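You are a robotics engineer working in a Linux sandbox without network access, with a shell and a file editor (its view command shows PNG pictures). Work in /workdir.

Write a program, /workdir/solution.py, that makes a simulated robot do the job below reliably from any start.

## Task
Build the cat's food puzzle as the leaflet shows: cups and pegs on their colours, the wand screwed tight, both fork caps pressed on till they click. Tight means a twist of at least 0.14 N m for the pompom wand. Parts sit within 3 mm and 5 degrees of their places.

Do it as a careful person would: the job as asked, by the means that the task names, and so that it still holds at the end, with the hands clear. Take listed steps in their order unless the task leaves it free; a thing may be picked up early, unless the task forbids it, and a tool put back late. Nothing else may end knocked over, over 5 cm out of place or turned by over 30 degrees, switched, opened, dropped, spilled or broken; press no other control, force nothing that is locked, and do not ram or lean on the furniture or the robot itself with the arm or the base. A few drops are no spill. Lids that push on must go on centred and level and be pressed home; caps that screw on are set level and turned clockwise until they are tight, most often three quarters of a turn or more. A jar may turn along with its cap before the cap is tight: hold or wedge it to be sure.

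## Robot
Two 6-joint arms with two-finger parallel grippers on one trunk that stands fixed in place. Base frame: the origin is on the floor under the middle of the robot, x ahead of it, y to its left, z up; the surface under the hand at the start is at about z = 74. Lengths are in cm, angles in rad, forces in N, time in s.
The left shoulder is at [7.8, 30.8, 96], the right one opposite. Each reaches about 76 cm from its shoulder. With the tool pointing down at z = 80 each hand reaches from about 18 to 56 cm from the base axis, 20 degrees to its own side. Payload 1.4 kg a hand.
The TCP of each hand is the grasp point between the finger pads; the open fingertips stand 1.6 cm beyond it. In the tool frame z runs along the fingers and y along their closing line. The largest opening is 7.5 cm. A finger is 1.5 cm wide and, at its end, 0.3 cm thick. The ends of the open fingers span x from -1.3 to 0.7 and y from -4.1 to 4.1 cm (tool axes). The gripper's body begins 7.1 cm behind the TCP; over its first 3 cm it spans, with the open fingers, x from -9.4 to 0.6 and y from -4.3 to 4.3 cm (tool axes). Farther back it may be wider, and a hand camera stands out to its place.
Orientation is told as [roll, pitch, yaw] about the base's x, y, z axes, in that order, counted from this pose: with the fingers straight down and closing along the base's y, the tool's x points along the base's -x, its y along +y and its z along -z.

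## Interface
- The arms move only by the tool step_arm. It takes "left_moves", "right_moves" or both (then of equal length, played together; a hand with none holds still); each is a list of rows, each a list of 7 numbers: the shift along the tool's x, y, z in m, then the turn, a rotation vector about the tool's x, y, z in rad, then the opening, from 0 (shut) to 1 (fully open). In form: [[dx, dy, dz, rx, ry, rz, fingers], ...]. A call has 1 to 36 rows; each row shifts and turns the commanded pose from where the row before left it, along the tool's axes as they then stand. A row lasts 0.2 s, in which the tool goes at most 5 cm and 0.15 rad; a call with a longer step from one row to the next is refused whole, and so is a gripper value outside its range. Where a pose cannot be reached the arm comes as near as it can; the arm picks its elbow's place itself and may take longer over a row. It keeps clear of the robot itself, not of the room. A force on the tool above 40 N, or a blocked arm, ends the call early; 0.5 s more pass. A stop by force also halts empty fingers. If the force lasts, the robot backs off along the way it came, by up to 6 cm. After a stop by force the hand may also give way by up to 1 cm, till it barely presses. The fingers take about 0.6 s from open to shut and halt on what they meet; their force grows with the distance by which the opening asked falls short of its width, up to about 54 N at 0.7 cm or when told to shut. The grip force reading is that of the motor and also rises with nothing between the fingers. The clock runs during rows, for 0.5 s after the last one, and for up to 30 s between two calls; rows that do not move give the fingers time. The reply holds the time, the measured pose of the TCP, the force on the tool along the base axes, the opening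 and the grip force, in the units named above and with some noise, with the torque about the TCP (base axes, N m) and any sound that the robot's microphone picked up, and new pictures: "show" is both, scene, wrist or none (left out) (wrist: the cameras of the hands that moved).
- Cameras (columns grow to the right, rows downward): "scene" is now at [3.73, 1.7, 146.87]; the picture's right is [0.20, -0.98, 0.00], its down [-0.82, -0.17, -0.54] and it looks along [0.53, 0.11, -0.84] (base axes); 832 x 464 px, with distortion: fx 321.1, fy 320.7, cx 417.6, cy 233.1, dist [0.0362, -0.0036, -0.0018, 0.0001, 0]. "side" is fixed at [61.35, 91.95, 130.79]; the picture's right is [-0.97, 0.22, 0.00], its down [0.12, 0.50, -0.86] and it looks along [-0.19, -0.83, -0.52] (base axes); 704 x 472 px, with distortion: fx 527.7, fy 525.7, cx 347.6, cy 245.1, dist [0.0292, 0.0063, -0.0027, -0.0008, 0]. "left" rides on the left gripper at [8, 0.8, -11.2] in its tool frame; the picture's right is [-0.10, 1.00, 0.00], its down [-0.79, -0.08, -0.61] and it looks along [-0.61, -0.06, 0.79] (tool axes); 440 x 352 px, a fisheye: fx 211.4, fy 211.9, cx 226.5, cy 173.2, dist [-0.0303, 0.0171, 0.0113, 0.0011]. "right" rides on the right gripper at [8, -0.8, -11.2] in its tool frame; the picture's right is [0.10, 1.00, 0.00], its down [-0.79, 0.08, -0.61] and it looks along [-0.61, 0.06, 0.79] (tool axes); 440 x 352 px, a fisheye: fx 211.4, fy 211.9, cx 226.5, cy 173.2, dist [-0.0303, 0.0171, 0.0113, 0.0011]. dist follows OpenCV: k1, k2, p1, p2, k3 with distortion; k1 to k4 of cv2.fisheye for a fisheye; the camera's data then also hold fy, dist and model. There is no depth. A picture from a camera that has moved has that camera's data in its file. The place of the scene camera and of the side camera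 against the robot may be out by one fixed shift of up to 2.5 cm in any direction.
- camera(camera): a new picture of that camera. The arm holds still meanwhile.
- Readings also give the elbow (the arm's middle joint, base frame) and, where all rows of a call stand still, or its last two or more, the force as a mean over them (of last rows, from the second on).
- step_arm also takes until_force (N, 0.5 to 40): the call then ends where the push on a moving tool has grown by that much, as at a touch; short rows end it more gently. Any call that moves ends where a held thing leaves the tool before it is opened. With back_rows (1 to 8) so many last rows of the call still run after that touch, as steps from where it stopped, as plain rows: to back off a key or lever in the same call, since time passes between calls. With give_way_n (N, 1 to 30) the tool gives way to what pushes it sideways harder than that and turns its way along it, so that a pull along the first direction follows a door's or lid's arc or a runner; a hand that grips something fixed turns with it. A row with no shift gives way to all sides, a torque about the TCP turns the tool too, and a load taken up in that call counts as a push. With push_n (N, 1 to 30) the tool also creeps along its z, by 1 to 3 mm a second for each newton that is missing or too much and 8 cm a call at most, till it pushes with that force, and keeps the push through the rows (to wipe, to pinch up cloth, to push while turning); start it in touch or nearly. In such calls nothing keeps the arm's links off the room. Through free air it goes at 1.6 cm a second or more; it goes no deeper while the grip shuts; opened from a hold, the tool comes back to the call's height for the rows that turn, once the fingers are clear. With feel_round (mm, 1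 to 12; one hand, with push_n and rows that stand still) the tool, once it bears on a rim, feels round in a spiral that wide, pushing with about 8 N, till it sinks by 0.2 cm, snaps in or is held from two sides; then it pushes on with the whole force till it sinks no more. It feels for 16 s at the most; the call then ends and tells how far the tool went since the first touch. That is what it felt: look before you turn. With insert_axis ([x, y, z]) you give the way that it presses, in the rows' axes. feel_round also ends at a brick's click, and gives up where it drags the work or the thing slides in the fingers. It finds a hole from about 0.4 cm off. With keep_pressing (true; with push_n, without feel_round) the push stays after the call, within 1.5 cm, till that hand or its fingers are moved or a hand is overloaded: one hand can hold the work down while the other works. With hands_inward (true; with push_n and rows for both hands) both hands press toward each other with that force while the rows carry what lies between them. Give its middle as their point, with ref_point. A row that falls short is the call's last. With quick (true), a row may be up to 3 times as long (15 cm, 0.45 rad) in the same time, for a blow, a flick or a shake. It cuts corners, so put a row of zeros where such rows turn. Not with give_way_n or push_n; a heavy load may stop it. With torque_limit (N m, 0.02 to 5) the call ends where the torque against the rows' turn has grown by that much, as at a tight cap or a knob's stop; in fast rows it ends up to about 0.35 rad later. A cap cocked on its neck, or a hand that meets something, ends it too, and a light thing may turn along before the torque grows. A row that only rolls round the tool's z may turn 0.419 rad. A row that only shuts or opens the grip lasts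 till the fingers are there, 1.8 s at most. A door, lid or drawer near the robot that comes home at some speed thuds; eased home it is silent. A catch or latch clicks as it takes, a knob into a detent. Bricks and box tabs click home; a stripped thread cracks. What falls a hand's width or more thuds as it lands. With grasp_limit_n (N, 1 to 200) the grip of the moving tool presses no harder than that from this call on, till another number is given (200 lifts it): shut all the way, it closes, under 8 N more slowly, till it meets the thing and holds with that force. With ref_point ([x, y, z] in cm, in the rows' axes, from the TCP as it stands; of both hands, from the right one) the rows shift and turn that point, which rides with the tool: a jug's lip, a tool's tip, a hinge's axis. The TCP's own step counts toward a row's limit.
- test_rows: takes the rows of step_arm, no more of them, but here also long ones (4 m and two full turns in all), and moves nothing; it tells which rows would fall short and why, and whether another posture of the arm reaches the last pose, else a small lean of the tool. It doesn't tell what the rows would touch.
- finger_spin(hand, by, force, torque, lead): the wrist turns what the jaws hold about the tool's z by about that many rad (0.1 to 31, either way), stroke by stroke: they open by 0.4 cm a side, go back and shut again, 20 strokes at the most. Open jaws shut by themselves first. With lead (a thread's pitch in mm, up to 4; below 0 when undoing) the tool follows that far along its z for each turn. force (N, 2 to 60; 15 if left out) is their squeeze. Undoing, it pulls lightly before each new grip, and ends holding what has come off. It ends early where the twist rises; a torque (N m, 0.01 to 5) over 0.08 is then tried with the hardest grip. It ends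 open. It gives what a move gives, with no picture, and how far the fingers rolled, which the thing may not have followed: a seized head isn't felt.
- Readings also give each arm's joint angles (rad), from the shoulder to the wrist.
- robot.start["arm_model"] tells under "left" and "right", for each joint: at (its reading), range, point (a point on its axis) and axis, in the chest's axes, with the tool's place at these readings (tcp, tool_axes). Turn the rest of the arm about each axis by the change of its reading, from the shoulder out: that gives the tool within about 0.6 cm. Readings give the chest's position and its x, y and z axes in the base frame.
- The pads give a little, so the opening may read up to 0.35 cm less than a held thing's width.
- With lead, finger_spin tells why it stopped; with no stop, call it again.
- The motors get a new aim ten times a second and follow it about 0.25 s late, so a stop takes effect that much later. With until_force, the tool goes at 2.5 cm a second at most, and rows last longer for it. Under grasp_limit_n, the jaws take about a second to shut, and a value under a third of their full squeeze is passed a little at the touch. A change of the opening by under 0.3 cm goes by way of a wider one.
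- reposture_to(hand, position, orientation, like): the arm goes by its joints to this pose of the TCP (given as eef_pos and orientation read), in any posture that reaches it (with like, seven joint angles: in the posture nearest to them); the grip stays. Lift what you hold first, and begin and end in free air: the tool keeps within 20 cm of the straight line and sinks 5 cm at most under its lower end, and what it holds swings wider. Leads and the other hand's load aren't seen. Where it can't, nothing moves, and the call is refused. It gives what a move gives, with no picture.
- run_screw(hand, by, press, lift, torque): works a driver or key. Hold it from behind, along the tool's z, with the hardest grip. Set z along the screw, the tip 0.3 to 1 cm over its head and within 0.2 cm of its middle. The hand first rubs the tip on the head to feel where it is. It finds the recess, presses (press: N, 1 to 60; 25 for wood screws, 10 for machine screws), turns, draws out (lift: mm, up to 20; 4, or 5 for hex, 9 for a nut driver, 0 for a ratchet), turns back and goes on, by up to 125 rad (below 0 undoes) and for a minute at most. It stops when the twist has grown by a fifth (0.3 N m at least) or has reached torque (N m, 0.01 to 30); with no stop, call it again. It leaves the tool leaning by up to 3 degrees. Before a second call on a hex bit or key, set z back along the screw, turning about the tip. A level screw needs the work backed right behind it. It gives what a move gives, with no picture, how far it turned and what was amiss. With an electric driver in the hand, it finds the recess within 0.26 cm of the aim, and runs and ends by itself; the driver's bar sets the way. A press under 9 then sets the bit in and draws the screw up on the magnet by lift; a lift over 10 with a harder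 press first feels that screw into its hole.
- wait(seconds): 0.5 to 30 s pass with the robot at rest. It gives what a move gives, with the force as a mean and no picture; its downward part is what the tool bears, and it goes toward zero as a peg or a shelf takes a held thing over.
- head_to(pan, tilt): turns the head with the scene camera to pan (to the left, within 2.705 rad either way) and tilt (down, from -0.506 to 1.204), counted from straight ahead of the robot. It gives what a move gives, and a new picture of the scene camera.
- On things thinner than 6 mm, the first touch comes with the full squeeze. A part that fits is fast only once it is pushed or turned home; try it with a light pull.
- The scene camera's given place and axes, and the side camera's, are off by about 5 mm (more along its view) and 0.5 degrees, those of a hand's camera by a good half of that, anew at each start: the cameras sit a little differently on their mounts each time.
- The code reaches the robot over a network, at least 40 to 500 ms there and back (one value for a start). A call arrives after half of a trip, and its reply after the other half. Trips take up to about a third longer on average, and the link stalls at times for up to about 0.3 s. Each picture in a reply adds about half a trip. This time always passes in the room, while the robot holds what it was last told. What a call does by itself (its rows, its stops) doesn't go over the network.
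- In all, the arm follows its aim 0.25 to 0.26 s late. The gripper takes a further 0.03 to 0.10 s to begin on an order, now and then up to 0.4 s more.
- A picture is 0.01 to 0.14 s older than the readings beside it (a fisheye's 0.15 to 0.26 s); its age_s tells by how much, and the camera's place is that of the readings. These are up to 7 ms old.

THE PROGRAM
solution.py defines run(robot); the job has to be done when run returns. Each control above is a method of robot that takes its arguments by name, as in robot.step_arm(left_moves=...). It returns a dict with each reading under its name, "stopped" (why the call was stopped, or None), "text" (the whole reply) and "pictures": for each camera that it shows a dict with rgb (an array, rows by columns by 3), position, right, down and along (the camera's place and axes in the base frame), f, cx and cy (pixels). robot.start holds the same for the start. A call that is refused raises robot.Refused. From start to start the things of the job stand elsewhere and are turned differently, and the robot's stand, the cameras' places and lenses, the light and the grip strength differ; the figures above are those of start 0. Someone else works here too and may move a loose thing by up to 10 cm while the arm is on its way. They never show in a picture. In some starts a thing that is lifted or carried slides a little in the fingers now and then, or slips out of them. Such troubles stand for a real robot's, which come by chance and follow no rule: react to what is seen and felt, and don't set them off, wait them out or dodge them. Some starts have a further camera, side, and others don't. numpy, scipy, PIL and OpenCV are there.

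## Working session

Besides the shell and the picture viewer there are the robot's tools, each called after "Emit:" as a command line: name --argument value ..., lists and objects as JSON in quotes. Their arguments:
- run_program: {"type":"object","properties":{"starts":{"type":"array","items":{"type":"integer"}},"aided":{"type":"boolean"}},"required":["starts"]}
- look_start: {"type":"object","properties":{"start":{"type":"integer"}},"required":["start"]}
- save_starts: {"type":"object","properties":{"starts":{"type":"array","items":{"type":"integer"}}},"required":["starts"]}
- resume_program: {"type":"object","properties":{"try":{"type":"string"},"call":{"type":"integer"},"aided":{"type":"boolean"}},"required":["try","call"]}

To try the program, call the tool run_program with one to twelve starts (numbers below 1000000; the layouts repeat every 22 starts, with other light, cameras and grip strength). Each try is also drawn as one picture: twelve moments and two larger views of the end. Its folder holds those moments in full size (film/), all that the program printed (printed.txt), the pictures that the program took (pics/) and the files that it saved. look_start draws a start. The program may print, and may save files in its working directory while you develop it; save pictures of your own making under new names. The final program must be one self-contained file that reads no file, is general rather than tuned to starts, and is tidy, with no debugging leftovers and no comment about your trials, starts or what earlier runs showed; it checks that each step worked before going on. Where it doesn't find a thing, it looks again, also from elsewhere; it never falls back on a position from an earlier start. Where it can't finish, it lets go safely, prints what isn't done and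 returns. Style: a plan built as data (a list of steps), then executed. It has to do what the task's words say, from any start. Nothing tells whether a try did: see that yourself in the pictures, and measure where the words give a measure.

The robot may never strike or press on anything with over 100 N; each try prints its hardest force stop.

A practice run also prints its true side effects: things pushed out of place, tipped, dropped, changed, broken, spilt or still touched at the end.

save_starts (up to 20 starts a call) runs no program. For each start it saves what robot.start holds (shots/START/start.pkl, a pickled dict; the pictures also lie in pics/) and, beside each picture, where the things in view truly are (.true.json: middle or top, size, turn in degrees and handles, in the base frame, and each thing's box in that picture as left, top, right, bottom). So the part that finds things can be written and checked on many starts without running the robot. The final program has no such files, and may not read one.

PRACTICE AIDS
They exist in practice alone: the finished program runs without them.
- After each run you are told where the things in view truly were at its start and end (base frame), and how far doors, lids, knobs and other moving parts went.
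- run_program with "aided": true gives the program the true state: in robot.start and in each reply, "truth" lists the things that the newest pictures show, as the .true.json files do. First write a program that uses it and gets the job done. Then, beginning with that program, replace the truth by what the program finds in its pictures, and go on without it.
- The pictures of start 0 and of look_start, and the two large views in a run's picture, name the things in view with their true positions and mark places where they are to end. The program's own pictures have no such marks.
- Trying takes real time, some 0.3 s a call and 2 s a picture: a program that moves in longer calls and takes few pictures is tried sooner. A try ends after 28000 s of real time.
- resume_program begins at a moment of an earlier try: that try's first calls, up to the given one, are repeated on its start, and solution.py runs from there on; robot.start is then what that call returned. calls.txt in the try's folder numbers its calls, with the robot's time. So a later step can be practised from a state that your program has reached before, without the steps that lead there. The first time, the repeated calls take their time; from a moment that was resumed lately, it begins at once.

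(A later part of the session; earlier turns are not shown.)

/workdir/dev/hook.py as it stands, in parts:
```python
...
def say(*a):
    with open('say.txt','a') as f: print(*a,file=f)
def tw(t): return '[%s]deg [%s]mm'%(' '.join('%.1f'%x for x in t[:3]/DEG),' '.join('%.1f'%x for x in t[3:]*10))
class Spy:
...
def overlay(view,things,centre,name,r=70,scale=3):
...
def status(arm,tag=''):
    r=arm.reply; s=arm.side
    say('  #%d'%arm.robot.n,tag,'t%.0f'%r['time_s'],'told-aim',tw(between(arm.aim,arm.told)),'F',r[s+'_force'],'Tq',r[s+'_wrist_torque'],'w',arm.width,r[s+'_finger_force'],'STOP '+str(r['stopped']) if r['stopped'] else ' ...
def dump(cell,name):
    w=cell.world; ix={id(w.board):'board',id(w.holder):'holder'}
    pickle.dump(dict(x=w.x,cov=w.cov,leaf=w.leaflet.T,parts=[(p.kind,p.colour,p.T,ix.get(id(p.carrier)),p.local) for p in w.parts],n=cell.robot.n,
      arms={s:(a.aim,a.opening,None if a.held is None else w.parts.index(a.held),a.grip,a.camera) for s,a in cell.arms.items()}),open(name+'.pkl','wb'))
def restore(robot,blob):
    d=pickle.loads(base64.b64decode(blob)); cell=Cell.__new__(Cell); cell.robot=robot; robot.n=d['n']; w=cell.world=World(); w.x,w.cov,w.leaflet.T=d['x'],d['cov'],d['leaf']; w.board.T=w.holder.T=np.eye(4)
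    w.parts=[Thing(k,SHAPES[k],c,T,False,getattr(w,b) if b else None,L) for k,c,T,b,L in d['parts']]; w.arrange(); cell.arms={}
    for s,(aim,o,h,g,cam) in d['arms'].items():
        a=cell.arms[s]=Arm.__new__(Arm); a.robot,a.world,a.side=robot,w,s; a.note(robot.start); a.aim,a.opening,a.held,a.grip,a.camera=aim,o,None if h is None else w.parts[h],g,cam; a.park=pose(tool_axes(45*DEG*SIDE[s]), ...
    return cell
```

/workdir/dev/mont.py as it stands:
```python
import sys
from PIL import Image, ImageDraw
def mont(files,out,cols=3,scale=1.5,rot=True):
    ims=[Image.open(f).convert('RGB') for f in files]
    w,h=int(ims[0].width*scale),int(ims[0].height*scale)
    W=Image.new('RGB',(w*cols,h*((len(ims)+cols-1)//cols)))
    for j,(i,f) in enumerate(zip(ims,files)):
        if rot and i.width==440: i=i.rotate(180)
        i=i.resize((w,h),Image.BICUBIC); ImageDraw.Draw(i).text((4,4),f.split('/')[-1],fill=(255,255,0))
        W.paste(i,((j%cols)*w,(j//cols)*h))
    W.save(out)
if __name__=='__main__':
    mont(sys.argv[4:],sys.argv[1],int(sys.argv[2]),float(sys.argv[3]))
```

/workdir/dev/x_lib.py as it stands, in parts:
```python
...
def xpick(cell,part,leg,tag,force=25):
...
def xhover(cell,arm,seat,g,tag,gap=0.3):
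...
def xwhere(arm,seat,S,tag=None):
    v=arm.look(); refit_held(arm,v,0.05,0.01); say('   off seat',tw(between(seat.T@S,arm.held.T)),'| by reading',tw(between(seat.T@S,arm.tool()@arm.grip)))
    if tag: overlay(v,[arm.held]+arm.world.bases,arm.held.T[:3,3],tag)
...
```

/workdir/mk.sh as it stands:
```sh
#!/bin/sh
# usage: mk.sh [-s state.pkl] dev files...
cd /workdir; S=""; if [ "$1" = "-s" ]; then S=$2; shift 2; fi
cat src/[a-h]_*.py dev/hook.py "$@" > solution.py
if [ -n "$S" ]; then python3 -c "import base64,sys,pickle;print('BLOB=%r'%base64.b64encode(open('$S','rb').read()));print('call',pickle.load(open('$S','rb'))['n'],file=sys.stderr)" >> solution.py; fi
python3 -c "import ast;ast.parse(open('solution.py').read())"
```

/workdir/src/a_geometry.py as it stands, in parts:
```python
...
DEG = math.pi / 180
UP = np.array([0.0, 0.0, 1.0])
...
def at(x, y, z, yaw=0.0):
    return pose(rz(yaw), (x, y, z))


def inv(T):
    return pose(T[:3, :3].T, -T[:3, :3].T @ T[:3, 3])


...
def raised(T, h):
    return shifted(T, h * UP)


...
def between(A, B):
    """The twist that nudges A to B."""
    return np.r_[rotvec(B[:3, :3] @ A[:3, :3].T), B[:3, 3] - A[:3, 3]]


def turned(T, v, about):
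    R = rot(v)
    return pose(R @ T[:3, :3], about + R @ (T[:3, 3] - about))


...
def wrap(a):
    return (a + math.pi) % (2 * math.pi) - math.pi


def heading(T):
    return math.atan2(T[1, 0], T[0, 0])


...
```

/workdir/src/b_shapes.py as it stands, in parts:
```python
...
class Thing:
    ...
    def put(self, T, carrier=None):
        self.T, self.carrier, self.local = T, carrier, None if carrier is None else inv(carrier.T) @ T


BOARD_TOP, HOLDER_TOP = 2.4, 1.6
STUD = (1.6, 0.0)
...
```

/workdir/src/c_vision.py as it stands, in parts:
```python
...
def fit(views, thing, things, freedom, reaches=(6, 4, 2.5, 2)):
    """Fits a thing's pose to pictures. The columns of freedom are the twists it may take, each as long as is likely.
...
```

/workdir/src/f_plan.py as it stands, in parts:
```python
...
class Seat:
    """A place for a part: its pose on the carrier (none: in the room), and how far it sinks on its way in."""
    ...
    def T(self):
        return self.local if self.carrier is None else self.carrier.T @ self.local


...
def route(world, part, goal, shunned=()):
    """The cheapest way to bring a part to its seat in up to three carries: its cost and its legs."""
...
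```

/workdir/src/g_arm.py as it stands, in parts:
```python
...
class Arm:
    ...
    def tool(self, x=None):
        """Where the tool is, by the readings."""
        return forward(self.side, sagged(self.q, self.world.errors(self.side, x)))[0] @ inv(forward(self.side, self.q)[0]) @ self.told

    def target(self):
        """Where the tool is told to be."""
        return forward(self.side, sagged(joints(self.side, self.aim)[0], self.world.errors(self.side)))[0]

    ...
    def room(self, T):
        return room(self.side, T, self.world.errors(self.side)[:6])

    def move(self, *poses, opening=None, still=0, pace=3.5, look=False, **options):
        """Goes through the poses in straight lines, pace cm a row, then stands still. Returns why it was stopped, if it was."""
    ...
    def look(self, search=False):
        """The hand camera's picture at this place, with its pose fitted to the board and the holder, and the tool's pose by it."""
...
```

View /workdir/start0/pics/000_scene.png

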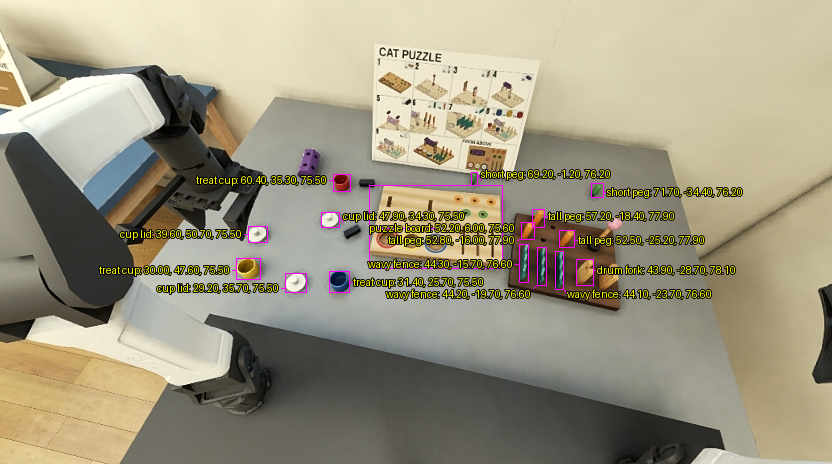

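```bash
cd /workdir && cat runs/008_start9/say.txt | cut -c1-200 | head -150; python3 dev/mont.py v/m.png 5 0.8 runs/008_start9/o_*.jpg; ls v | head -80; cat runs/008_start9/calls.txt | head -30 | cut -c1-200
```

```text
begun 24 155.13406801223755 True /workdir/runs/008_start9
PICK tall peg right tilt 10 [ 51.24 -16.05  79.7 ] room 5.4
  #26 pre t159 told-aim [0.2 0.1 0.2]deg [-0.2 1.4 1.2]mm F [0.1, 0.6, 1.0] Tq [-0.03, 0.02, 0.02] w 3.04 0.1 
   part [ 0.96 49.  ] [0.0 0.0 -0.0]deg [-0.2 -0.1 0.0]mm err [-0.4 0.1 -0.2]deg [-0.6 -2.5 -45.5]mm [(249, 307), (119, 122)]
  #27 pre t161 told-aim [0.3 -0.1 0.2]deg [-0.0 2.0 1.4]mm F [0.1, 0.0, 0.6] Tq [0.0, -0.02, 0.0] w 3.04 0.1 
   part [ 0.7 50. ] [0.0 0.0 -0.0]deg [0.4 0.3 0.0]mm err [-0.1 0.3 -0.1]deg [-0.1 -0.9 -0.1]mm [(124, 190), (93, 105)]
  #28 shut t164 told-aim [-0.1 -0.1 0.2]deg [-0.1 1.4 0.8]mm F [0.5, 1.4, 0.9] Tq [0.0, 0.01, -0.02] w 1.53 25.8 
   held [ 0.91 29.  ] [0.7 -1.5 0.0]deg [1.4 1.0 0.0]mm score 0.81 [(124, 192), (97, 105)]
  #29 up t166 told-aim [-0.2 0.1 0.2]deg [-0.5 1.2 -2.0]mm F [1.1, 0.1, -0.4] Tq [-0.01, 0.02, -0.05] w 1.52 25.8 
   held [ 0.92 34.  ] [0.1 0.0 -0.0]deg [-0.1 -0.1 -0.4]mm score 0.81 [(220, 278), (118, 119)]
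PLACE cost 0.1 [40.26 -2.74 80.55] room 8.1
  #30 hover t171 told-aim [0.1 0.0 0.2]deg [-0.8 0.6 1.6]mm F [1.0, 0.6, 0.6] Tq [-0.03, 0.02, 0.01] w 1.52 25.8 
   held [ 0.97 32.  ] [0.1 -0.2 0.0]deg [0.6 0.1 -0.0]mm score 0.83 [(422, 489), (81, 100)]
   err [-0.0 0.2 -0.3]deg [-0.5 0.1 -17.2]mm
  #31 hover t173 told-aim [0.2 -0.3 0.5]deg [-0.8 0.4 0.8]mm F [-0.4, -0.1, 1.1] Tq [0.0, -0.01, 0.03] w 1.52 25.7 
   held [ 0.82 27.  ] [0.1 -0.3 0.0]deg [0.5 0.1 -0.1]mm score 0.72 [(371, 437), (80, 98)]
   err [-0.2 0.5 -0.3]deg [-0.8 0.2 1.0]mm
  #32 hover t174 told-aim [-0.1 0.0 0.4]deg [0.0 0.9 0.8]mm F [-1.9, -0.7, -0.4] Tq [-0.02, -0.02, -0.01] w 1.52 26.0 
   held [ 0.82 27.  ] [0.0 0.1 0.0]deg [-0.1 0.0 -0.1]mm score 0.72 [(376, 439), (83, 99)]
   err [0.3 -0.4 0.0]deg [-0.5 0.0 0.2]mm
  #33 down t176 told-aim [-0.0 -0.1 0.5]deg [0.1 1.7 1.4]mm F [-0.2, -0.1, 0.6] Tq [0.04, 0.03, 0.01] w 1.52 25.6 
     z 1.05
  #34 down t178 told-aim [-0.0 -0.1 0.4]deg [0.3 1.4 1.4]mm F [-0.3, 0.0, -0.3] Tq [-0.01, -0.05, 0.02] w 1.52 25.6 
     z 0.55
  #35 down t179 told-aim [-0.1 -0.0 0.4]deg [0.6 1.6 0.9]mm F [-0.1, -0.1, 1.8] Tq [0.02, -0.02, -0.01] w 1.52 25.7 
     z -0.01
  #36 down t180 told-aim [-0.1 -0.0 0.3]deg [0.6 1.0 5.1]mm F [1.5, 1.1, 9.2] Tq [-0.01, -0.02, 0.01] w 1.52 25.8 
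     z -0.09
  #37 down t182 told-aim [-0.1 -0.1 0.3]deg [0.5 0.7 9.0]mm F [0.8, 0.8, 14.9] Tq [0.01, -0.04, -0.01] w 1.52 25.5 
     z -0.21
   held [ 0.79 22.  ] [-0.0 0.1 -0.0]deg [-0.1 0.0 -0.0]mm score 0.74 [(342, 402), (71, 87)]
   off seat [-0.2 0.3 -0.1]deg [1.0 0.7 -1.5]mm | by reading [-0.1 0.4 -0.2]deg [0.4 0.9 -2.0]mm
  #39 ease t185 told-aim [0.1 -0.1 0.1]deg [0.2 0.4 1.9]mm F [-0.1, -1.5, 1.4] Tq [0.04, 0.03, 0.01] w 1.52 25.9 
  #40 open t186 told-aim [0.1 -0.2 0.2]deg [0.3 0.6 1.5]mm F [-0.6, -0.4, 0.7] Tq [0.02, -0.03, -0.02] w 2.96 0.1 
   final [ 0.81 38.  ] [-0.2 0.5 0.0]deg [0.2 0.2 -2.9]mm
PICK fork right tilt 44 [ 40.3  -27.11  80.  ] room 7.4
  #43 pre t201 told-aim [-0.2 0.1 -0.0]deg [0.9 0.4 2.1]mm F [-0.9, -0.2, 0.4] Tq [-0.02, 0.01, -0.01] w 5.01 0.0 
   part [ 0.67 41.  ] [0.0 0.0 0.0]deg [-0.6 -0.1 0.0]mm err [0.5 -0.5 -0.0]deg [-1.2 0.5 -45.3]mm [(101, 203), (84, 106)]
  #44 pre t203 told-aim [-0.4 -0.0 0.0]deg [0.9 0.1 0.8]mm F [0.2, 0.5, 0.3] Tq [0.0, -0.01, 0.0] w 5.01 0.0 
   part [0.16 5.  ] [0.0 0.0 0.0]deg [0.4 -0.1 0.0]mm err [0.2 -0.1 -0.1]deg [0.4 -0.2 2.3]mm [(9, 58), (86, 112)]
  #45 pre t205 told-aim [-0.3 0.3 -0.1]deg [0.4 0.3 -0.1]mm F [0.0, 0.2, -0.7] Tq [0.03, -0.01, -0.01] w 5.01 0.1 
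   part [0.2 6. ] [0.0 0.0 0.0]deg [0.2 -0.1 0.0]mm err [-0.1 -0.4 0.0]deg [0.7 -0.5 1.1]mm [(13, 59), (83, 109)]
  #46 shut t208 told-aim [-0.1 0.0 0.3]deg [1.2 0.6 0.9]mm F [-0.3, -0.3, -0.1] Tq [-0.01, -0.01, 0.0] w 3.57 20.4 
   held [ 0.45 10.  ] [-0.1 -0.0 0.0]deg [0.1 -0.2 -1.9]mm score 0.36 [(14, 80), (82, 109)]
  #47 up t210 told-aim [-0.1 0.2 0.4]deg [0.4 1.5 -0.3]mm F [0.3, 0.1, -0.6] Tq [0.01, -0.06, 0.01] w 3.57 20.6 
   held [ 0.78 39.  ] [-0.6 -0.0 0.1]deg [-0.1 -1.3 -1.4]mm score 0.66 [(61, 141), (82, 102)]
PLACE cost 0.6 [58.94 -3.65 81.02] room 4.8
  #50 hover t228 told-aim [-0.0 0.2 0.4]deg [0.0 1.3 0.1]mm F [0.6, 0.1, 0.7] Tq [0.01, -0.01, 0.0] w 3.57 21.2 
   held [ 0.54 50.  ] [-0.2 -0.4 0.1]deg [0.8 -0.2 0.0]mm score 0.57 [(186, 186), (49, 54)]
   err [0.2 0.1 -0.5]deg [-0.6 -1.1 -17.2]mm
  #51 hover t230 told-aim [-0.4 0.4 0.6]deg [-0.6 2.1 0.2]mm F [-0.4, -0.2, -0.1] Tq [0.02, 0.0, 0.03] w 3.57 20.4 
   held [ 0.6 56. ] [-0.1 -0.2 0.0]deg [0.6 -0.2 0.1]mm score 0.59 [(170, 170), (49, 61)]
   err [0.5 0.1 -0.2]deg [0.0 -0.2 -0.5]mm
  #52 down t232 told-aim [-0.3 0.4 0.5]deg [-0.3 1.9 1.0]mm F [-0.5, -0.6, -0.2] Tq [-0.02, 0.03, 0.02] w 3.57 21.2 
     z 1.09
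  #53 down t234 told-aim [-0.3 -0.2 0.3]deg [0.6 1.6 5.2]mm F [0.2, 0.9, 5.2] Tq [0.0, 0.13, -0.01] w 3.56 21.3 
     z 1.00
  #54 down t235 told-aim [-0.3 -1.1 -0.1]deg [2.3 0.5 8.6]mm F [-2.9, -2.0, 7.2] Tq [-0.06, 0.16, -0.04] w 3.56 20.3 
     z 0.82
  #55 down t236 told-aim [-0.3 -2.1 -0.4]deg [5.9 0.0 12.8]mm F [-1.5, -1.0, 7.2] Tq [0.01, 0.11, 0.03] w 3.56 21.1 
     z 0.73
  #56 down t238 told-aim [-0.2 -2.4 -0.5]deg [7.4 0.5 12.2]mm F [0.2, -0.1, 5.3] Tq [-0.01, 0.03, -0.01] w 3.57 20.7 
     z 0.16
   held [ 0.41 26.  ] [-0.2 0.1 0.1]deg [-0.3 -0.4 0.2]mm score 0.39 [(158, 165), (28, 48)]
   off seat [-0.7 -3.0 -0.8]deg [12.5 -3.2 3.0]mm | by reading [-0.6 -2.8 -0.7]deg [10.9 -1.9 1.8]mm
  #58 ease t241 told-aim [-0.1 -0.3 -0.1]deg [0.5 -0.3 1.5]mm F [-1.2, -2.8, -0.6] Tq [-0.05, -0.06, -0.08] w 3.57 21.0 
  #59 open t243 told-aim [0.0 -0.1 0.0]deg [0.4 1.5 2.7]mm F [-1.8, -0.1, 0.3] Tq [0.02, -0.02, 0.01] w 4.96 0.0 
   final [ 0.63 63.  ] [-0.6 0.3 0.2]deg [0.1 -0.1 -1.9]mm
PICK fence right tilt 30 [ 42.91 -14.26  77.7 ] room 14.3
  #61 pre t253 told-aim [-0.2 -0.1 0.1]deg [0.9 0.7 2.7]mm F [-1.0, 0.6, 1.3] Tq [0.01, 0.0, -0.01] w 1.99 0.0 
   part [ 0.74 39.  ] [0.0 0.0 -0.2]deg [0.2 0.0 0.0]mm err [-0.0 0.1 -0.5]deg [-1.8 -2.2 -40.3]mm [(164, 268), (150, 150)]
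  #62 pre t255 told-aim [-0.1 -0.4 0.5]deg [1.0 1.1 1.7]mm F [0.4, 1.1, -0.8] Tq [0.0, 0.01, 0.01] w 1.99 0.0 
   part [ 0.6 25. ] [0.0 0.0 -0.0]deg [0.1 -0.2 0.0]mm err [0.1 0.1 -0.4]deg [0.1 0.0 1.8]mm [(67, 157), (107, 114)]
  #63 pre t257 told-aim [0.1 0.0 0.4]deg [0.9 0.8 0.9]mm F [-1.0, 0.1, 0.5] Tq [0.01, -0.06, -0.01] w 1.99 0.0 
   part [ 0.68 28.  ] [0.0 0.0 0.2]deg [0.2 0.2 0.0]mm err [-0.2 -0.4 0.3]deg [0.0 0.4 0.9]mm [(59, 155), (117, 119)]
  #64 shut t259 told-aim [0.1 0.0 0.1]deg [0.7 0.9 0.9]mm F [-0.3, -0.1, 0.2] Tq [0.01, 0.01, -0.01] w 0.54 27.0 
   held [ 1. 13.] [0.1 0.6 -0.1]deg [-0.3 0.2 0.4]mm score 0.74 [(66, 161), (125, 127)]
  #65 up t262 told-aim [-0.0 0.3 0.1]deg [0.1 0.7 -0.7]mm F [-0.9, -0.3, -0.5] Tq [-0.04, -0.03, 0.06] w 0.54 26.8 
   held [ 0.92 44.  ] [-0.1 0.2 0.0]deg [-0.4 0.1 0.1]mm score 0.79 [(141, 248), (153, 154)]
PLACE cost 1.4 [41.28 10.42 78.37] room 6.9
  #67 hover t272 told-aim [-0.2 -0.1 -0.0]deg [0.3 0.6 2.1]mm F [-1.1, 0.5, 0.9] Tq [-0.01, -0.03, -0.03] w 0.54 26.7 
   held [ 0.75 36.  ] [0.0 0.0 0.2]deg [0.1 0.2 0.1]mm score 0.64 [(396, 467), (0, 0)]
   err [0.5 0.1 0.0]deg [-2.4 2.2 -17.1]mm
  #68 hover t274 told-aim [-0.2 -0.2 0.1]deg [0.5 0.3 2.5]mm F [-0.7, -1.4, 0.8] Tq [-0.01, 0.04, -0.01] w 0.54 27.1 
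   held [ 0.38 18.  ] [0.0 -0.1 0.0]deg [0.0 0.1 0.0]mm score 0.35 [(366, 462), (0, 0)]
   err [0.1 0.1 -0.0]deg [-0.9 0.7 -0.1]mm
  #69 hover t276 told-aim [-0.3 -0.3 0.1]deg [0.0 -0.3 1.1]mm F [0.2, 0.9, 0.4] Tq [-0.01, 0.03, -0.03] w 0.54 26.9 
   held [ 0.43 20.  ] [0.0 -0.1 -0.0]deg [0.1 -0.1 -0.2]mm score 0.40 [(361, 457), (0, 0)]
   err [0.0 0.2 -0.0]deg [0.2 0.8 1.8]mm
  #70 hover t277 told-aim [0.0 -0.1 0.1]deg [1.3 1.0 2.1]mm F [-0.6, -0.7, -0.1] Tq [0.01, 0.01, 0.0] w 0.54 27.1 
   held [ 0.45 21.  ] [-0.0 -0.1 -0.0]deg [0.1 -0.0 0.0]mm score 0.41 [(359, 453), (0, 0)]
   err [-0.3 0.0 -0.1]deg [-0.5 -2.1 -1.0]mm
  #71 hover t279 told-aim [0.4 -0.2 0.3]deg [1.7 1.2 1.2]mm F [0.9, 0.1, -0.4] Tq [-0.04, 0.0, 0.03] w 0.54 26.9 
   held [ 0.45 21.  ] [-0.1 -0.0 -0.0]deg [0.0 -0.0 0.0]mm score 0.39 [(366, 458), (0, 0)]
   err [-0.4 0.1 -0.2]deg [0.1 -1.1 1.3]mm
  #72 down t281 told-aim [0.3 -0.2 0.3]deg [0.5 1.0 3.0]mm F [0.4, 0.1, 0.4] Tq [-0.03, 0.0, 0.01] w 0.54 27.4 
     z 1.28
  #73 down t282 told-aim [0.2 -0.2 0.3]deg [0.4 1.4 2.0]mm F [1.0, 0.0, 0.4] Tq [-0.02, -0.01, 0.05] w 0.54 27.1 
     z 0.68
  #74 down t283 told-aim [0.2 -0.3 0.3]deg [0.4 1.4 2.5]mm F [-0.6, -1.5, 1.0] Tq [-0.07, 0.01, 0.03] w 0.54 27.0 
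     z 0.23
  #75 down t285 told-aim [0.2 -0.2 0.3]deg [0.2 1.9 6.4]mm F [1.4, -2.2, 6.9] Tq [-0.3, 0.08, 0.01] w 0.54 27.1 
     z 0.11
  #76 down t286 told-aim [0.4 -0.2 0.2]deg [0.0 2.0 9.5]mm F [-0.2, -3.8, 14.3] Tq [-0.16, 0.11, 0.0] w 0.54 27.5 
     z -0.09
   held [ 0.93 13.  ] [-0.0 0.1 0.0]deg [-0.1 -0.0 -0.0]mm score 0.73 [(315, 448), (0, 0)]
   off seat [0.5 -0.1 -0.2]deg [0.6 0.8 -0.4]mm | by reading [0.6 -0.0 0.2]deg [-2.2 3.2 -0.8]mm
  #78 ease t290 told-aim [-0.4 0.1 0.1]deg [0.2 0.5 2.7]mm F [-0.8, -2.8, 1.3] Tq [0.03, 0.03, 0.0] w 0.54 27.5 
  #79 open t291 told-aim [-0.0 -0.0 -0.1]deg [0.3 1.5 2.2]mm F [1.1, -0.8, 1.2] Tq [-0.04, 0.0, -0.01] w 2.02 0.0 
   final [ 0.81 39.  ] [0.1 0.4 0.5]deg [-0.2 0.1 -0.2]mm
PICK cup left tilt 0 [43.83 29.56 77.2 ] room 10.6
  #83 pre t313 told-aim [-0.2 -0.1 -0.0]deg [-0.3 -0.6 0.5]mm F [-1.2, 0.7, 1.2] Tq [0.02, 0.03, 0.01] w 5.3 0.1 
   part [ 0.38 23.  ] [0.0 0.0 0.0]deg [-0.9 5.4 0.0]mm err [0.2 0.1 0.0]deg [-0.9 6.2 -31.3]mm [(200, 243), (9, 9)]
  #84 pre t315 told-aim [-0.0 -0.1 0.2]deg [0.1 -2.6 0.9]mm F [0.2, 0.3, 0.4] Tq [-0.04, -0.01, -0.03] w 5.3 0.1 
   part [ 0.85 47.  ] [0.0 0.0 0.0]deg [1.0 2.3 0.0]mm err [-0.1 -0.0 -0.2]deg [1.1 4.7 -0.4]mm [(133, 190), (1, 1)]
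  #85 pre t317 told-aim [0.1 -0.1 0.1]deg [0.8 -1.1 -0.1]mm F [-0.7, 0.4, -0.3] Tq [0.01, -0.05, 0.06] w 5.3 0.0 
   part [ 0.93 57.  ] [0.0 0.0 -0.0]deg [0.2 0.6 0.0]mm err [-0.2 0.1 0.1]deg [-0.5 -1.3 1.0]mm [(123, 181), (0, 0)]
  #86 shut t319 told-aim [0.1 -0.0 0.1]deg [-0.4 -0.8 -0.6]mm F [-0.1, 0.2, -0.6] Tq [-0.01, 0.02, -0.01] w 4.04 25.7 
   held [ 1. 40.] [-0.0 0.1 0.0]deg [0.8 -0.0 1.5]mm score 0.87 [(124, 184), (0, 0)]
  #87 up t322 told-aim [0.1 -0.1 0.1]deg [0.4 -0.6 -1.8]mm F [0.5, 0.3, -1.5] Tq [-0.03, -0.03, 0.01] w 4.04 25.9 
   held [ 1. 40.] [-0.0 0.2 0.0]deg [-0.0 -0.0 -0.0]mm score 0.88 [(191, 243), (7, 7)]
PLACE cost 2.0 [48.16 10.68 78.15] room 5.4
  #89 hover t332 told-aim [-0.1 -0.2 -0.4]deg [-0.3 -0.0 -0.4]mm F [0.4, -0.1, 0.3] Tq [0.02, 0.03, 0.01] w 4.04 25.5 
   held [ 0.78 31.  ] [0.2 -0.1 0.0]deg [0.1 0.3 -0.3]mm score 0.70 [(308, 310), (0, 0)]
   err [-0.0 0.0 0.3]deg [0.2 -0.1 -14.8]mm
  #90 hover t333 told-aim [-0.1 -0.3 -0.4]deg [0.4 -0.6 1.1]mm F [-0.5, -0.1, 0.3] Tq [0.07, 0.02, -0.04] w 4.04 26.0 
   held [ 0.7 28. ] [0.1 -0.0 -0.0]deg [0.0 0.1 -0.1]mm score 0.61 [(275, 277), (0, 0)]
   err [-0.1 0.1 0.0]deg [-0.9 0.7 -1.6]mm
  #91 hover t335 told-aim [0.1 -0.1 -0.3]deg [-0.6 -0.2 -0.9]mm F [1.4, 1.0, -0.2] Tq [0.03, 0.03, 0.01] w 4.04 25.5 
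   held [ 0.78 32.  ] [-0.3 0.3 0.0]deg [-0.6 -0.6 0.5]mm score 0.74 [(265, 267), (0, 0)]
   err [0.1 -0.5 0.0]deg [2.0 0.5 1.8]mm
  #92 hover t337 told-aim [0.0 0.0 -0.4]deg [-0.3 -0.7 -0.4]mm F [0.7, 0.6, -1.5] Tq [-0.03, 0.0, 0.01] w 4.04 26.2 
   held [ 0.65 26.  ] [0.1 -0.1 -0.0]deg [0.2 0.2 0.0]mm score 0.59 [(269, 269), (0, 0)]
   err [0.0 -0.1 0.0]deg [-0.2 0.6 -0.2]mm
  #93 hover t338 told-aim [-0.0 0.2 -0.3]deg [-0.4 -0.2 -0.6]mm F [0.2, -0.1, -0.3] Tq [-0.03, 0.01, -0.01] w 4.04 26.4 
   held [ 0.48 19.  ] [-0.1 0.1 -0.0]deg [-0.1 -0.1 0.1]mm score 0.46 [(270, 272), (0, 0)]
   err [0.1 -0.2 0.0]deg [0.6 0.5 0.4]mm
  #94 down t340 told-aim [-0.2 -0.0 -0.3]deg [0.5 -0.6 2.4]mm F [-0.9, 0.3, 2.7] Tq [0.01, -0.06, -0.04] w 4.04 25.5 
     z 1.31
  #95 down t341 told-aim [-0.3 0.1 -0.3]deg [-0.2 -0.9 5.6]mm F [-1.2, 0.8, 7.2] Tq [0.0, -0.17, 0.01] w 4.04 25.9 
     z 1.13
  #96 down t343 told-aim [-1.0 0.7 -0.4]deg [-2.6 -2.2 8.3]mm F [-1.9, 0.7, 7.4] Tq [0.08, 0.01, -0.01] w 4.05 26.0 
     z 0.89
  #97 down t344 told-aim [-0.8 0.9 -0.4]deg [-3.2 -2.1 5.6]mm F [-0.6, 0.1, 5.3] Tq [-0.02, 0.11, 0.01] w 4.05 24.8 
     z 0.12
  #98 down t346 told-aim [-1.0 0.8 -0.4]deg [-3.1 -2.2 8.3]mm F [-0.1, 1.2, 10.7] Tq [-0.07, 0.07, 0.0] w 4.02 23.8 
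     z -0.11
   held [ 1. 15.] [0.3 -0.3 0.0]deg [0.8 0.8 0.8]mm score 0.77 [(237, 239), (0, 0)]
   off seat [-1.0 0.5 -0.0]deg [-2.1 -2.0 1.4]mm | by reading [-0.8 0.6 -0.1]deg [-2.4 -0.7 -0.2]mm
  #100 ease t349 told-aim [-0.3 0.1 0.0]deg [0.4 -0.6 1.6]mm F [-0.5, 0.3, 1.9] Tq [-0.04, 0.0, 0.03] w 4.02 23.8 
a.png
b.png
m.png
m0.png
m1.png
m2.png
s0.png
s1.png
s10.png
s11.png
s12.png
s13.png
s14.png
s15.png
s16.png
s17.png
s18.png
s19.png
s2.png
s20.png
s21.png
s3.png
s4.png
s5.png
s6.png
s7.png
s8.png
s9.png
1 0.9 s step_arm
2 1.9 s step_arm
3 5.2 s step_arm
4 12.7 s step_arm
5 13.9 s head_to
6 30.5 s step_arm
7 38.5 s step_arm
8 46.0 s step_arm
9 53.9 s step_arm
10 63.1 s step_arm
11 70.9 s step_arm
12 71.9 s step_arm
13 80.8 s step_arm
14 82.5 s step_arm
15 90.4 s step_arm
16 92.2 s step_arm
17 99.5 s step_arm
18 107.6 s step_arm
19 114.9 s step_arm
20 123.8 s step_arm
21 131.7 s step_arm
22 132.7 s step_arm
23 141.7 s step_arm
24 143.8 s step_arm
25 157.5 s step_arm
26 158.9 s step_arm
27 161.3 s step_arm
28 163.7 s step_arm
29 166.2 s step_arm
30 170.9 s step_arm
```

View /workdir/v/m.png

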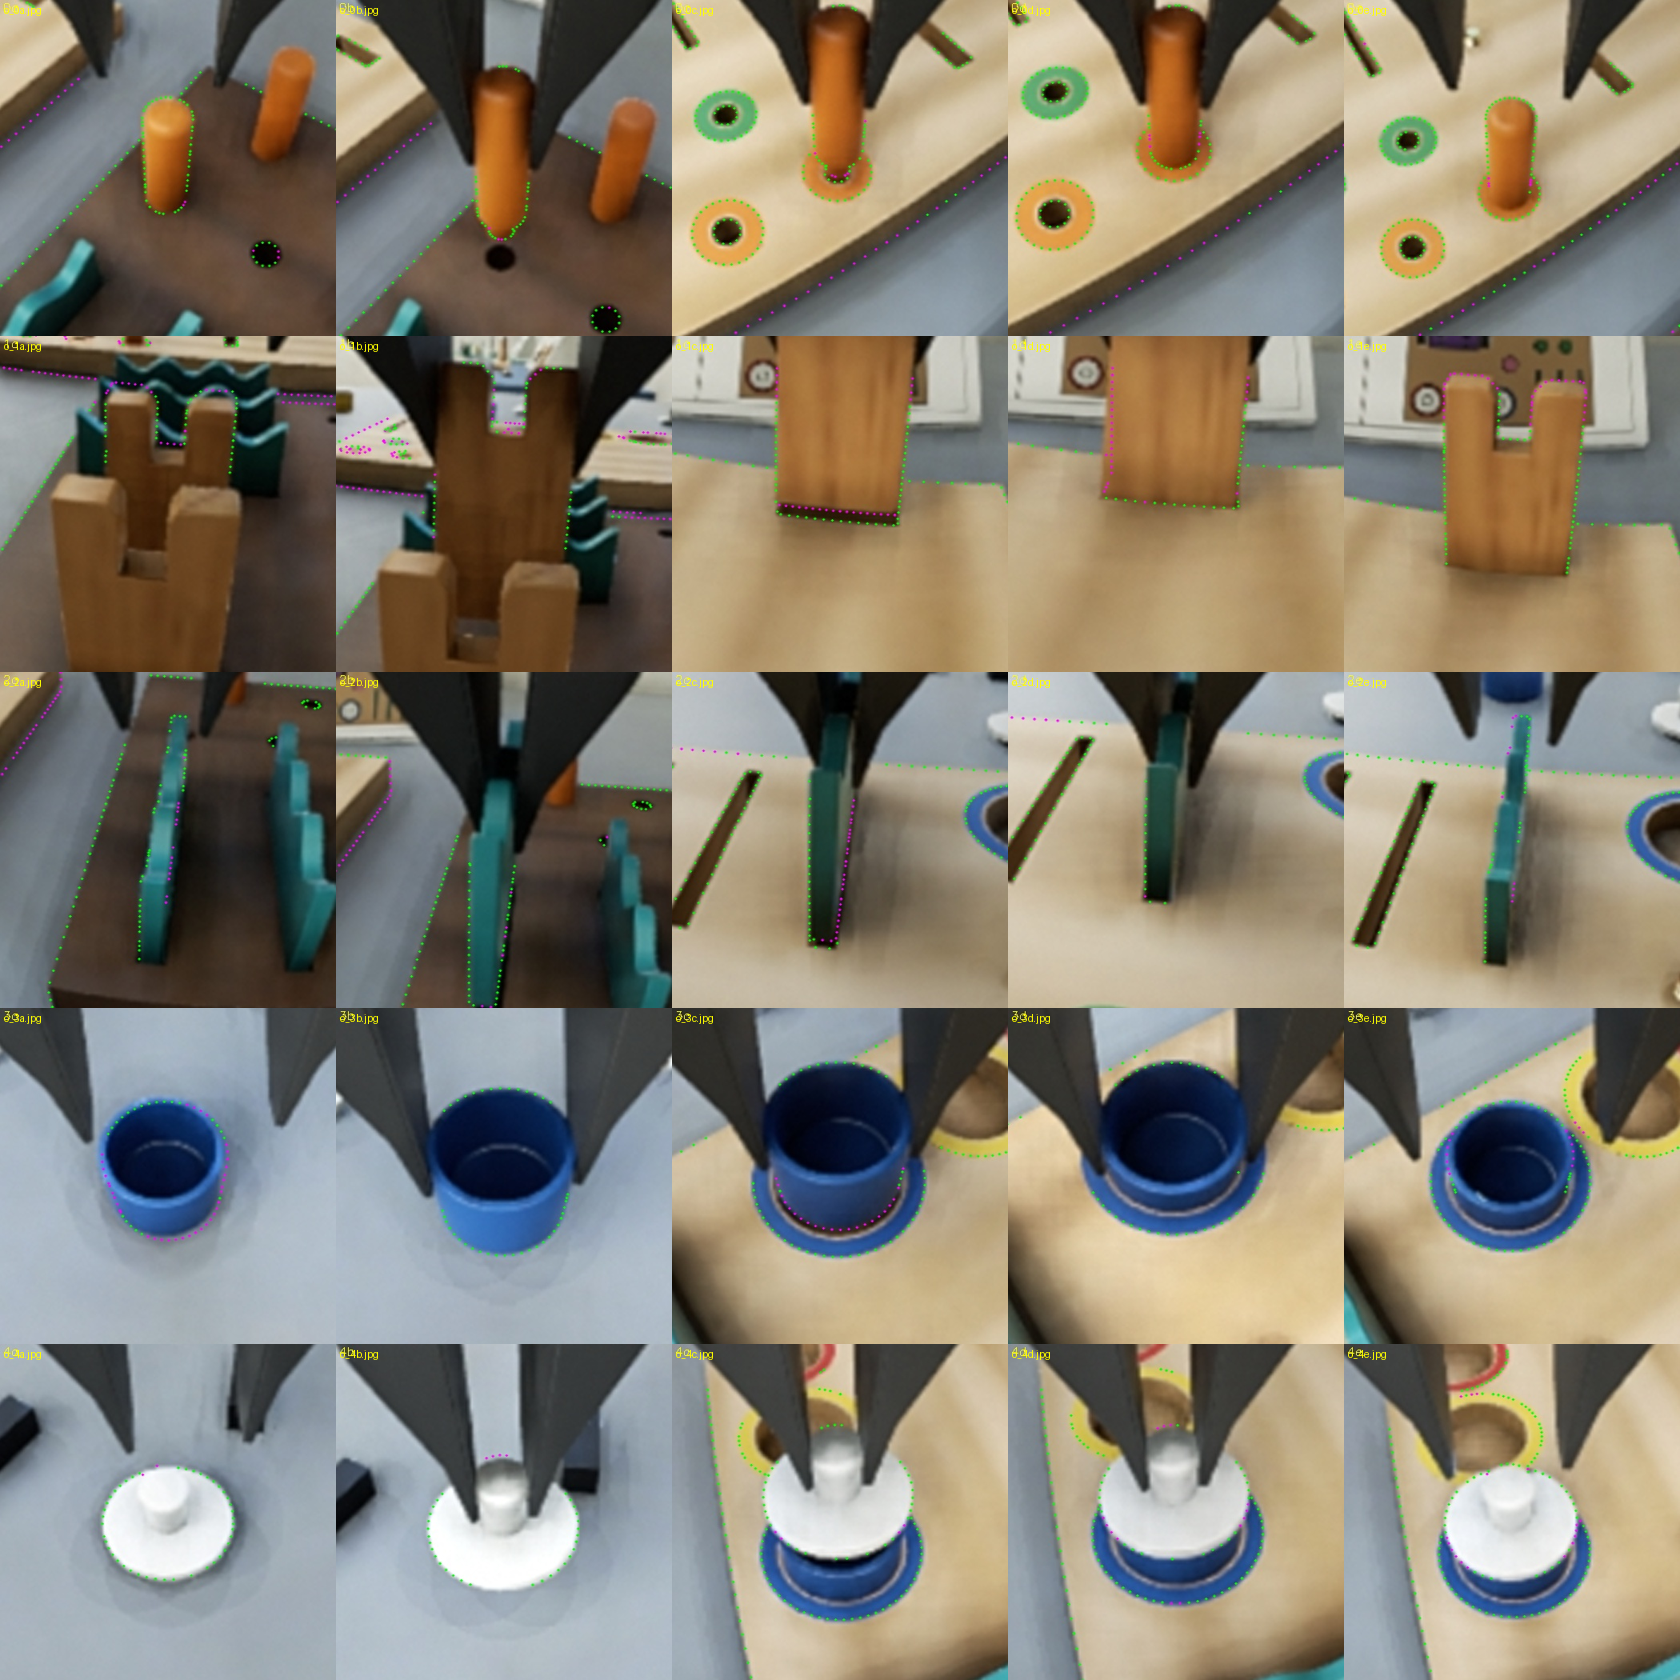

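```bash
cd /workdir && for d in runs/007_start{0,1,2,3,4,10} runs/008_start9; do echo $d $(stat -c '%w | %y' $d | cut -c12-19,50-57) $(ls -l --time-style=+%T $d/pics | sed -n '2p;$p' | awk '{print $6}') $(ls $d/pics/*.png | wc -l); done; tail -22 runs/008_start9/say.txt | cut -c1-180; python3 dev/t3.py 9; cat dev/dims.py | head -40
```

```text
runs/007_start0 17:14:3017:15:35 00:00:00 00:00:00 15
runs/007_start1 17:14:0117:15:09 00:00:00 00:00:00 15
runs/007_start2 17:14:3017:15:33 00:00:00 00:00:00 15
runs/007_start3 17:14:0117:15:09 00:00:00 00:00:00 15
runs/007_start4 17:14:3317:15:38 00:00:00 00:00:00 15
runs/007_start10 17:14:0017:15:09 00:00:00 00:00:00 15
runs/008_start9 17:40:4717:50:15 00:00:00 00:00:00 69
   err [-0.1 0.5 -0.0]deg [-1.0 0.1 1.0]mm
  #112 hover t382 told-aim [0.1 -0.5 -0.0]deg [0.5 -0.3 -1.3]mm F [-0.1, -0.5, 1.0] Tq [-0.02, -0.01, -0.01] w 1.36 22.1 
   held [ 0.85 29.  ] [-0.1 -0.2 -0.0]deg [0.1 -0.1 -0.1]mm score 0.71 [(318, 319), (89, 92)]
   err [-0.1 0.3 -0.1]deg [-0.8 -0.1 0.6]mm
  #113 hover t384 told-aim [0.2 -0.5 0.0]deg [0.6 -0.2 -0.9]mm F [-0.3, -0.6, -0.5] Tq [-0.01, 0.0, -0.01] w 1.36 21.8 
   held [ 0.86 30.  ] [-0.1 -0.2 -0.0]deg [0.1 -0.1 -0.1]mm score 0.72 [(314, 315), (86, 87)]
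   err [-0.0 0.2 -0.0]deg [-0.3 -0.1 -0.2]mm
  #114 down t386 told-aim [0.2 -0.4 0.0]deg [-0.3 0.3 -0.1]mm F [0.5, 0.7, 0.0] Tq [-0.03, 0.01, 0.01] w 1.36 22.3 
     z 0.65
  #115 down t387 told-aim [0.3 -0.3 0.0]deg [-0.1 0.4 -0.2]mm F [-0.3, -0.2, 0.0] Tq [0.0, 0.01, 0.02] w 1.36 22.3 
     z 0.14
  #116 down t389 told-aim [0.2 -0.5 0.0]deg [0.6 -0.0 1.8]mm F [1.3, -0.3, 4.0] Tq [-0.04, -0.08, 0.0] w 1.36 22.2 
     z -0.16
  #117 down t390 told-aim [0.1 -0.6 0.1]deg [0.3 0.2 5.6]mm F [1.2, 0.1, 10.1] Tq [-0.08, -0.12, 0.05] w 1.36 22.2 
     z -0.28
  #118 down t392 told-aim [0.2 -0.5 0.1]deg [-0.0 0.6 9.3]mm F [-0.9, -0.4, 15.8] Tq [-0.07, -0.1, -0.02] w 1.36 21.9 
     z -0.42
   held [ 0.67 22.  ] [-0.1 -0.1 -0.0]deg [0.2 -0.1 0.1]mm score 0.57 [(282, 287), (76, 83)]
   off seat [-0.2 -0.5 0.2]deg [0.7 0.3 -2.0]mm | by reading [-0.1 -0.3 0.3]deg [0.4 2.6 -3.9]mm
  #120 ease t395 told-aim [-0.1 -0.3 -0.0]deg [0.7 0.1 1.8]mm F [-1.2, 0.4, 4.4] Tq [-0.02, -0.02, -0.06] w 1.36 21.7 
  #121 open t397 told-aim [-0.1 -0.3 -0.0]deg [0.8 -0.2 2.4]mm F [0.4, 0.0, 0.0] Tq [0.0, -0.05, -0.02] w 3.09 0.2 
   final [ 0.72 33.  ] [-0.9 -0.2 -0.0]deg [0.4 0.5 -0.8]mm
9 wa:r30 fo:r44 fo:r37 dr:l37 ca:l44 ca:l20 sh:r-105T+r60(8) sh:r30 ta:r20 ta:r20 ta:r10 fe:l50 fe:r30 fe:r20 cu:l-30 cu:l-15 cu:l0 li:l37 li:l20 li:l55 14s
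DIM=dict(bt=2.4,ht=1.6,hw=12.0,hl=10.3,hx=0,hy=0,
 hfu=-8.6,hfv=-4.7,hku=4.4,hkv=-4.7,hpu=-8.6,hpv=3.8,hpv2=8.2,hwu=7.0,hwv=5.0,hr=0.47,
 wr=1.3,wh=1.2,wc=0.1,sr=0.45,br=1.3,bz=10.2,
 pr=0.8,pt=1.1,ptr=0.45,pc=0.15,tall=6.8,short=4.5,
 kw=1.8,kt=0.5,kh=7.4,kn=0.5,kd=5.6,kc=0.2,
 fl=4.2,ft=0.3,fh=4.4,fv=3.6,
 cr=2.1,ch=3.0,cc=0.1,ci=1.85,
 lp=1.75,lz0=0.6,lz1=0.9,lr=2.25,ls=0.65,lk=0.85,lkz=2.4,lh=3.0,
 al=2.1,aw=0.8,ah=1.4,
 dr=2.3,dl=4.0,xr=0.4,xl=6.2)
def shapes(d):
    g=type('d',(),d); S={}
    m=[marking(disc(u,-6.6,2.8),g.bt,c+' ring','wood') for u,c in ((-12.2,'red'),(-6.2,'yellow'),(-0.2,'blue'))]
    m+=[marking(oblong(u,5,.51,1.81),g.bt,'hole','wood') for u in (-13.6,-2.6)]+[marking(oblong(u,-4.8,.32,4.22),g.bt,'hole','wood',0.4) for u in (6.6,10.2,13.8)]
    for c,v,us in (('orange',8,(4.8,9.2,13.6)),('green',3.6,(7,11.4))):
        for u in us: m+=[marking(disc(u,v,1.2),g.bt,c+' ring','wood'),marking(disc(u,v,.46),g.bt,'hole','wood')]
    S['board']=Shape([box(16,10.5,(0,g.bt),spacing=0.5)],m)
    S['holder']=Shape([box(g.hw,g.hl,(0,g.ht),spacing=0.4)],[marking(disc(g.hpu+u,v,g.hr),g.ht,'pit','dark') for u,v in ((4.6,g.hpv),(6.9,g.hpv2))])
    S['wand']=Shape([lathe([(g.wr,0),(g.wr,g.wh-g.wc),(g.wr-g.wc,g.wh)],'black'),lathe([(g.sr,g.wh),(g.sr,g.bz)],'fork',24),ball(g.br,g.bz,'pink')])
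    for k in ('tall','short'):
        S[k]=Shape([lathe([(g.ptr,0),(g.ptr,g.pt)],n=24),lathe([(g.pr,g.pt),(g.pr,d[k]-g.pc),(g.pr-g.pc,d[k])])])
    S['fork']=Shape([box(g.kt,g.kw,(0,g.kd))]+[slab([(s*g.kw,g.kd-.5),(s*g.kw,g.kh),(s*(g.kn+g.kc),g.kh),(s*g.kn,g.kh-g.kc),(s*g.kn,g.kd-.5)],g.kt) for s in (-1,1)])
    w=g.fl/3
    S['fence']=Shape([box(g.ft,g.fl,(0,g.fv))]+[slab([(max(y-w,-g.fl),g.fv),(min(y+w,g.fl),g.fv),(y,g.fh)],g.ft) for y in (-g.fl,-w,w,g.fl)])
    S['cup']=Shape([lathe([(g.cr-g.cc,0),(g.cr,g.cc),(g.cr,g.ch)],n=48)])
    S['lid']=Shape([lathe([(g.lp,0),(g.lp,g.lz0)]),lathe([(g.lr,g.lz0),(g.lr,g.lz1)],n=48),lathe([(g.ls,g.lz1),(g.ls,g.lkz)],n=24),lathe([(g.lk,g.lkz),(g.lk,g.lh)],n=24)])
    S['cap']=Shape([box(g.aw,g.al,(0,g.ah))])
    X=pose(ry(math.pi/2)@rz(math.pi/6))
    S['drum']=Shape([lathe([(g.dr,-g.dl),(g.dr,g.dl)],n=6,T=X),lathe([(g.xr,-g.xl),(g.xr,g.xl)],'steel',16,X)])
    return S
FD=dict(fx=0.6,tipz=1.6,tipx=-0.5,bx=-3.6,t0=0.3,t1=0.62,t2=1.35,fx2=0.6,iy=0.0)
def finger(s,d=FD):
    g=type('d',(),d)
    def sec(z,x0,x1,t): return [(x,s*y,z) for x in (x0,x1) for y in (g.iy,g.iy+t)]
    z1,z2=-0.5,-2.5; bk=lambda z:g.tipx+(g.bx-g.tipx)*(g.tipz-z)/(g.tipz-z2)
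    return [Solid(sec(g.tipz,g.tipx,g.fx,g.t0)+sec(z1,bk(z1),g.fx,g.t1)),Solid(sec(z1,bk(z1),g.fx,g.t1)+sec(z2,g.bx,g.fx2,g.t2)),Solid(sec(z2,g.bx,g.fx2,g.t2)+sec(-5.3,-7.5,0.6,3.0)),box((-9.4,.6),sorted((0,3.0*s)),(-7.1,-5.3))]
```

```bash
cd /workdir && cat > dev/x2.py <<'EOF'
def run(robot):
    cell=restore(Spy(robot),BLOB); W=cell.world
    try:
        B=BOARD_TOP
        seat=Seat(at(*STUD,B),W.board,1.3); part=W.parts[0]
        cost,legs=route(W,part,seat); leg=legs[0]; g=leg.grasp
        arm=xpick(cell,part,leg,'w',force=30); S,v=xhover(cell,arm,seat,g,'w'); dump(cell,'hoverw')
        z=lambda: say('     z %.2f'%((arm.tool()@arm.grip)[2,3]-seat.T[2,3]))
        arm.move(raised(arm.target(),-2.2),pace=0.2,until_force=4); status(arm,'down'); z()
        arm.move(still=2); status(arm,'still'); z()
        xwhere(arm,seat,S,'wd'); dump(cell,'onstud')
        about=seat.T[:3,3]
        yaws=[a for a in range(-120,121,10) if arm.room(turned(arm.target(),UP*a*DEG,about))>1]; say(yaws)
        hi,lo=min(max(yaws),50),max(min(yaws),-50); T0=arm.target(); cur=0
        for k in range(6):
            st=arm.move(*[turned(raised(T0,-0.15),UP*a*DEG,about) for a in range(cur-5,lo-1,-5)],torque_limit=0.2,still=2); status(arm,'turn'); z()
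            xwhere(arm,seat,S,'wt%d'%k)
            now=round(math.degrees(wrap(heading(arm.target())-heading(T0)))); say('   now',now)
            arm.move(opening=g.width+g.play,still=2); status(arm,'open'); arm.held=None; part.put(seat.T@S,seat.carrier)
            arm.move(*[turned(T0,UP*a*DEG,about) for a in range(now+5,hi+1,5)],look=True); cur=hi
            v=arm.look(); T1=part.T; r=fit([v],part,v.things,np.diag([.05,.05,.001,.1,.1,.4])); say('   stands',np.round(r,2),tw(between(T1,part.T)),v.counts); overlay(v,[part]+W.bases,part.T[:3,3]+3*UP,'ws%d'%k,r=100,scale=2)
            if st: break
            dump(cell,'open%d'%k)
            arm.move(opening=0,still=1,grasp_limit_n=30); status(arm,'shut'); arm.held=part; arm.grip=inv(arm.tool())@part.T; S=inv(seat.T)@at(*seat.T[:3,3],heading(part.T))
    except Exception: say(traceback.format_exc())
EOF
./mk.sh -s runs/008_start9/begin.pkl dev/x_lib.py dev/x2.py
```

```text
call 24
```

Emit:
resume_program --try "008_start9" --call 24

```text
start 9: the program ran to its end; ended at 269 s after 42 calls; force stops 0; side effects: none; picture: runs/009_start9/film.png
truly, at the start (base frame, cm): puzzle board middle [47.0, 5.7, 75.6], turned 170.0 degrees; treat cup middle [21.9, 22.3, 75.5], turned -97.0 degrees; cup lid middle [53.5, 24.8, 75.5], turned 125.0 degrees; treat cup middle [22.2, 36.0, 75.5], turned -3.0 degrees; cup lid middle [51.1, 40.5, 75.5], turned 34.0 degrees; treat cup middle [43.4, 31.3, 75.5], turned 55.0 degrees; cup lid middle [74.1, 36.0, 75.5], turned -109.0 degrees; wavy fence middle [44.0, -12.9, 76.6], turned -99.0 degrees; wavy fence middle [43.3, -16.8, 76.6], turned -99.0 degrees; wavy fence middle [42.7, -20.8, 76.6], turned -99.0 degrees; tall peg middle [56.4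, -17.2, 77.9], turned -99.0 degrees; tall peg middle [52.4, -14.2, 77.9], turned -99.0 degrees; tall peg middle [50.9, -23.3, 77.9], turned -99.0 degrees; short peg middle [32.6, -28.3, 74.8], turned -103.0 degrees; short peg middle [59.9, -43.0, 76.2], turned -89.0 degrees; drum fork middle [41.9, -25.7, 78.1], turned -99.0 degrees
truly, at the end (base frame, cm): puzzle board middle [47.0, 5.7, 75.6], turned 170.0 degrees; treat cup middle [21.9, 22.3, 75.5], turned -97.0 degrees; cup lid middle [53.5, 24.8, 75.5], turned 125.0 degrees; treat cup middle [22.2, 36.0, 75.5], turned -3.0 degrees; cup lid middle [51.1, 40.5, 75.5], turned 34.0 degrees; treat cup middle [43.4, 31.3, 75.5], turned 55.0 degrees; cup lid middle [74.1, 36.0, 75.5], turned -109.0 degrees; wavy fence middle [44.0, -12.9, 76.6], turned -99.0 degrees; wavy fence middle [43.3, -16.8, 76.6], turned -99.0 degrees; wavy fence middle [42.7, -20.8, 76.6], turned -99.0 degrees; tall peg middle [56.4, -17.2, 77.9], turned -99.0 degrees; tall peg middle [52.4, -14.2, 77.9], turned -99.0 degrees; tall peg middle [50.9, -23.3, 77.9], turned -99.0 degrees; short peg middle [32.6, -28.3, 74.8], turned -103.0 degrees; short peg middle [59.9, -43.0, 76.2], turned -89.0 degrees; drum fork middle [41.9, -25.7, 78.1], turned -99.0 degrees
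```

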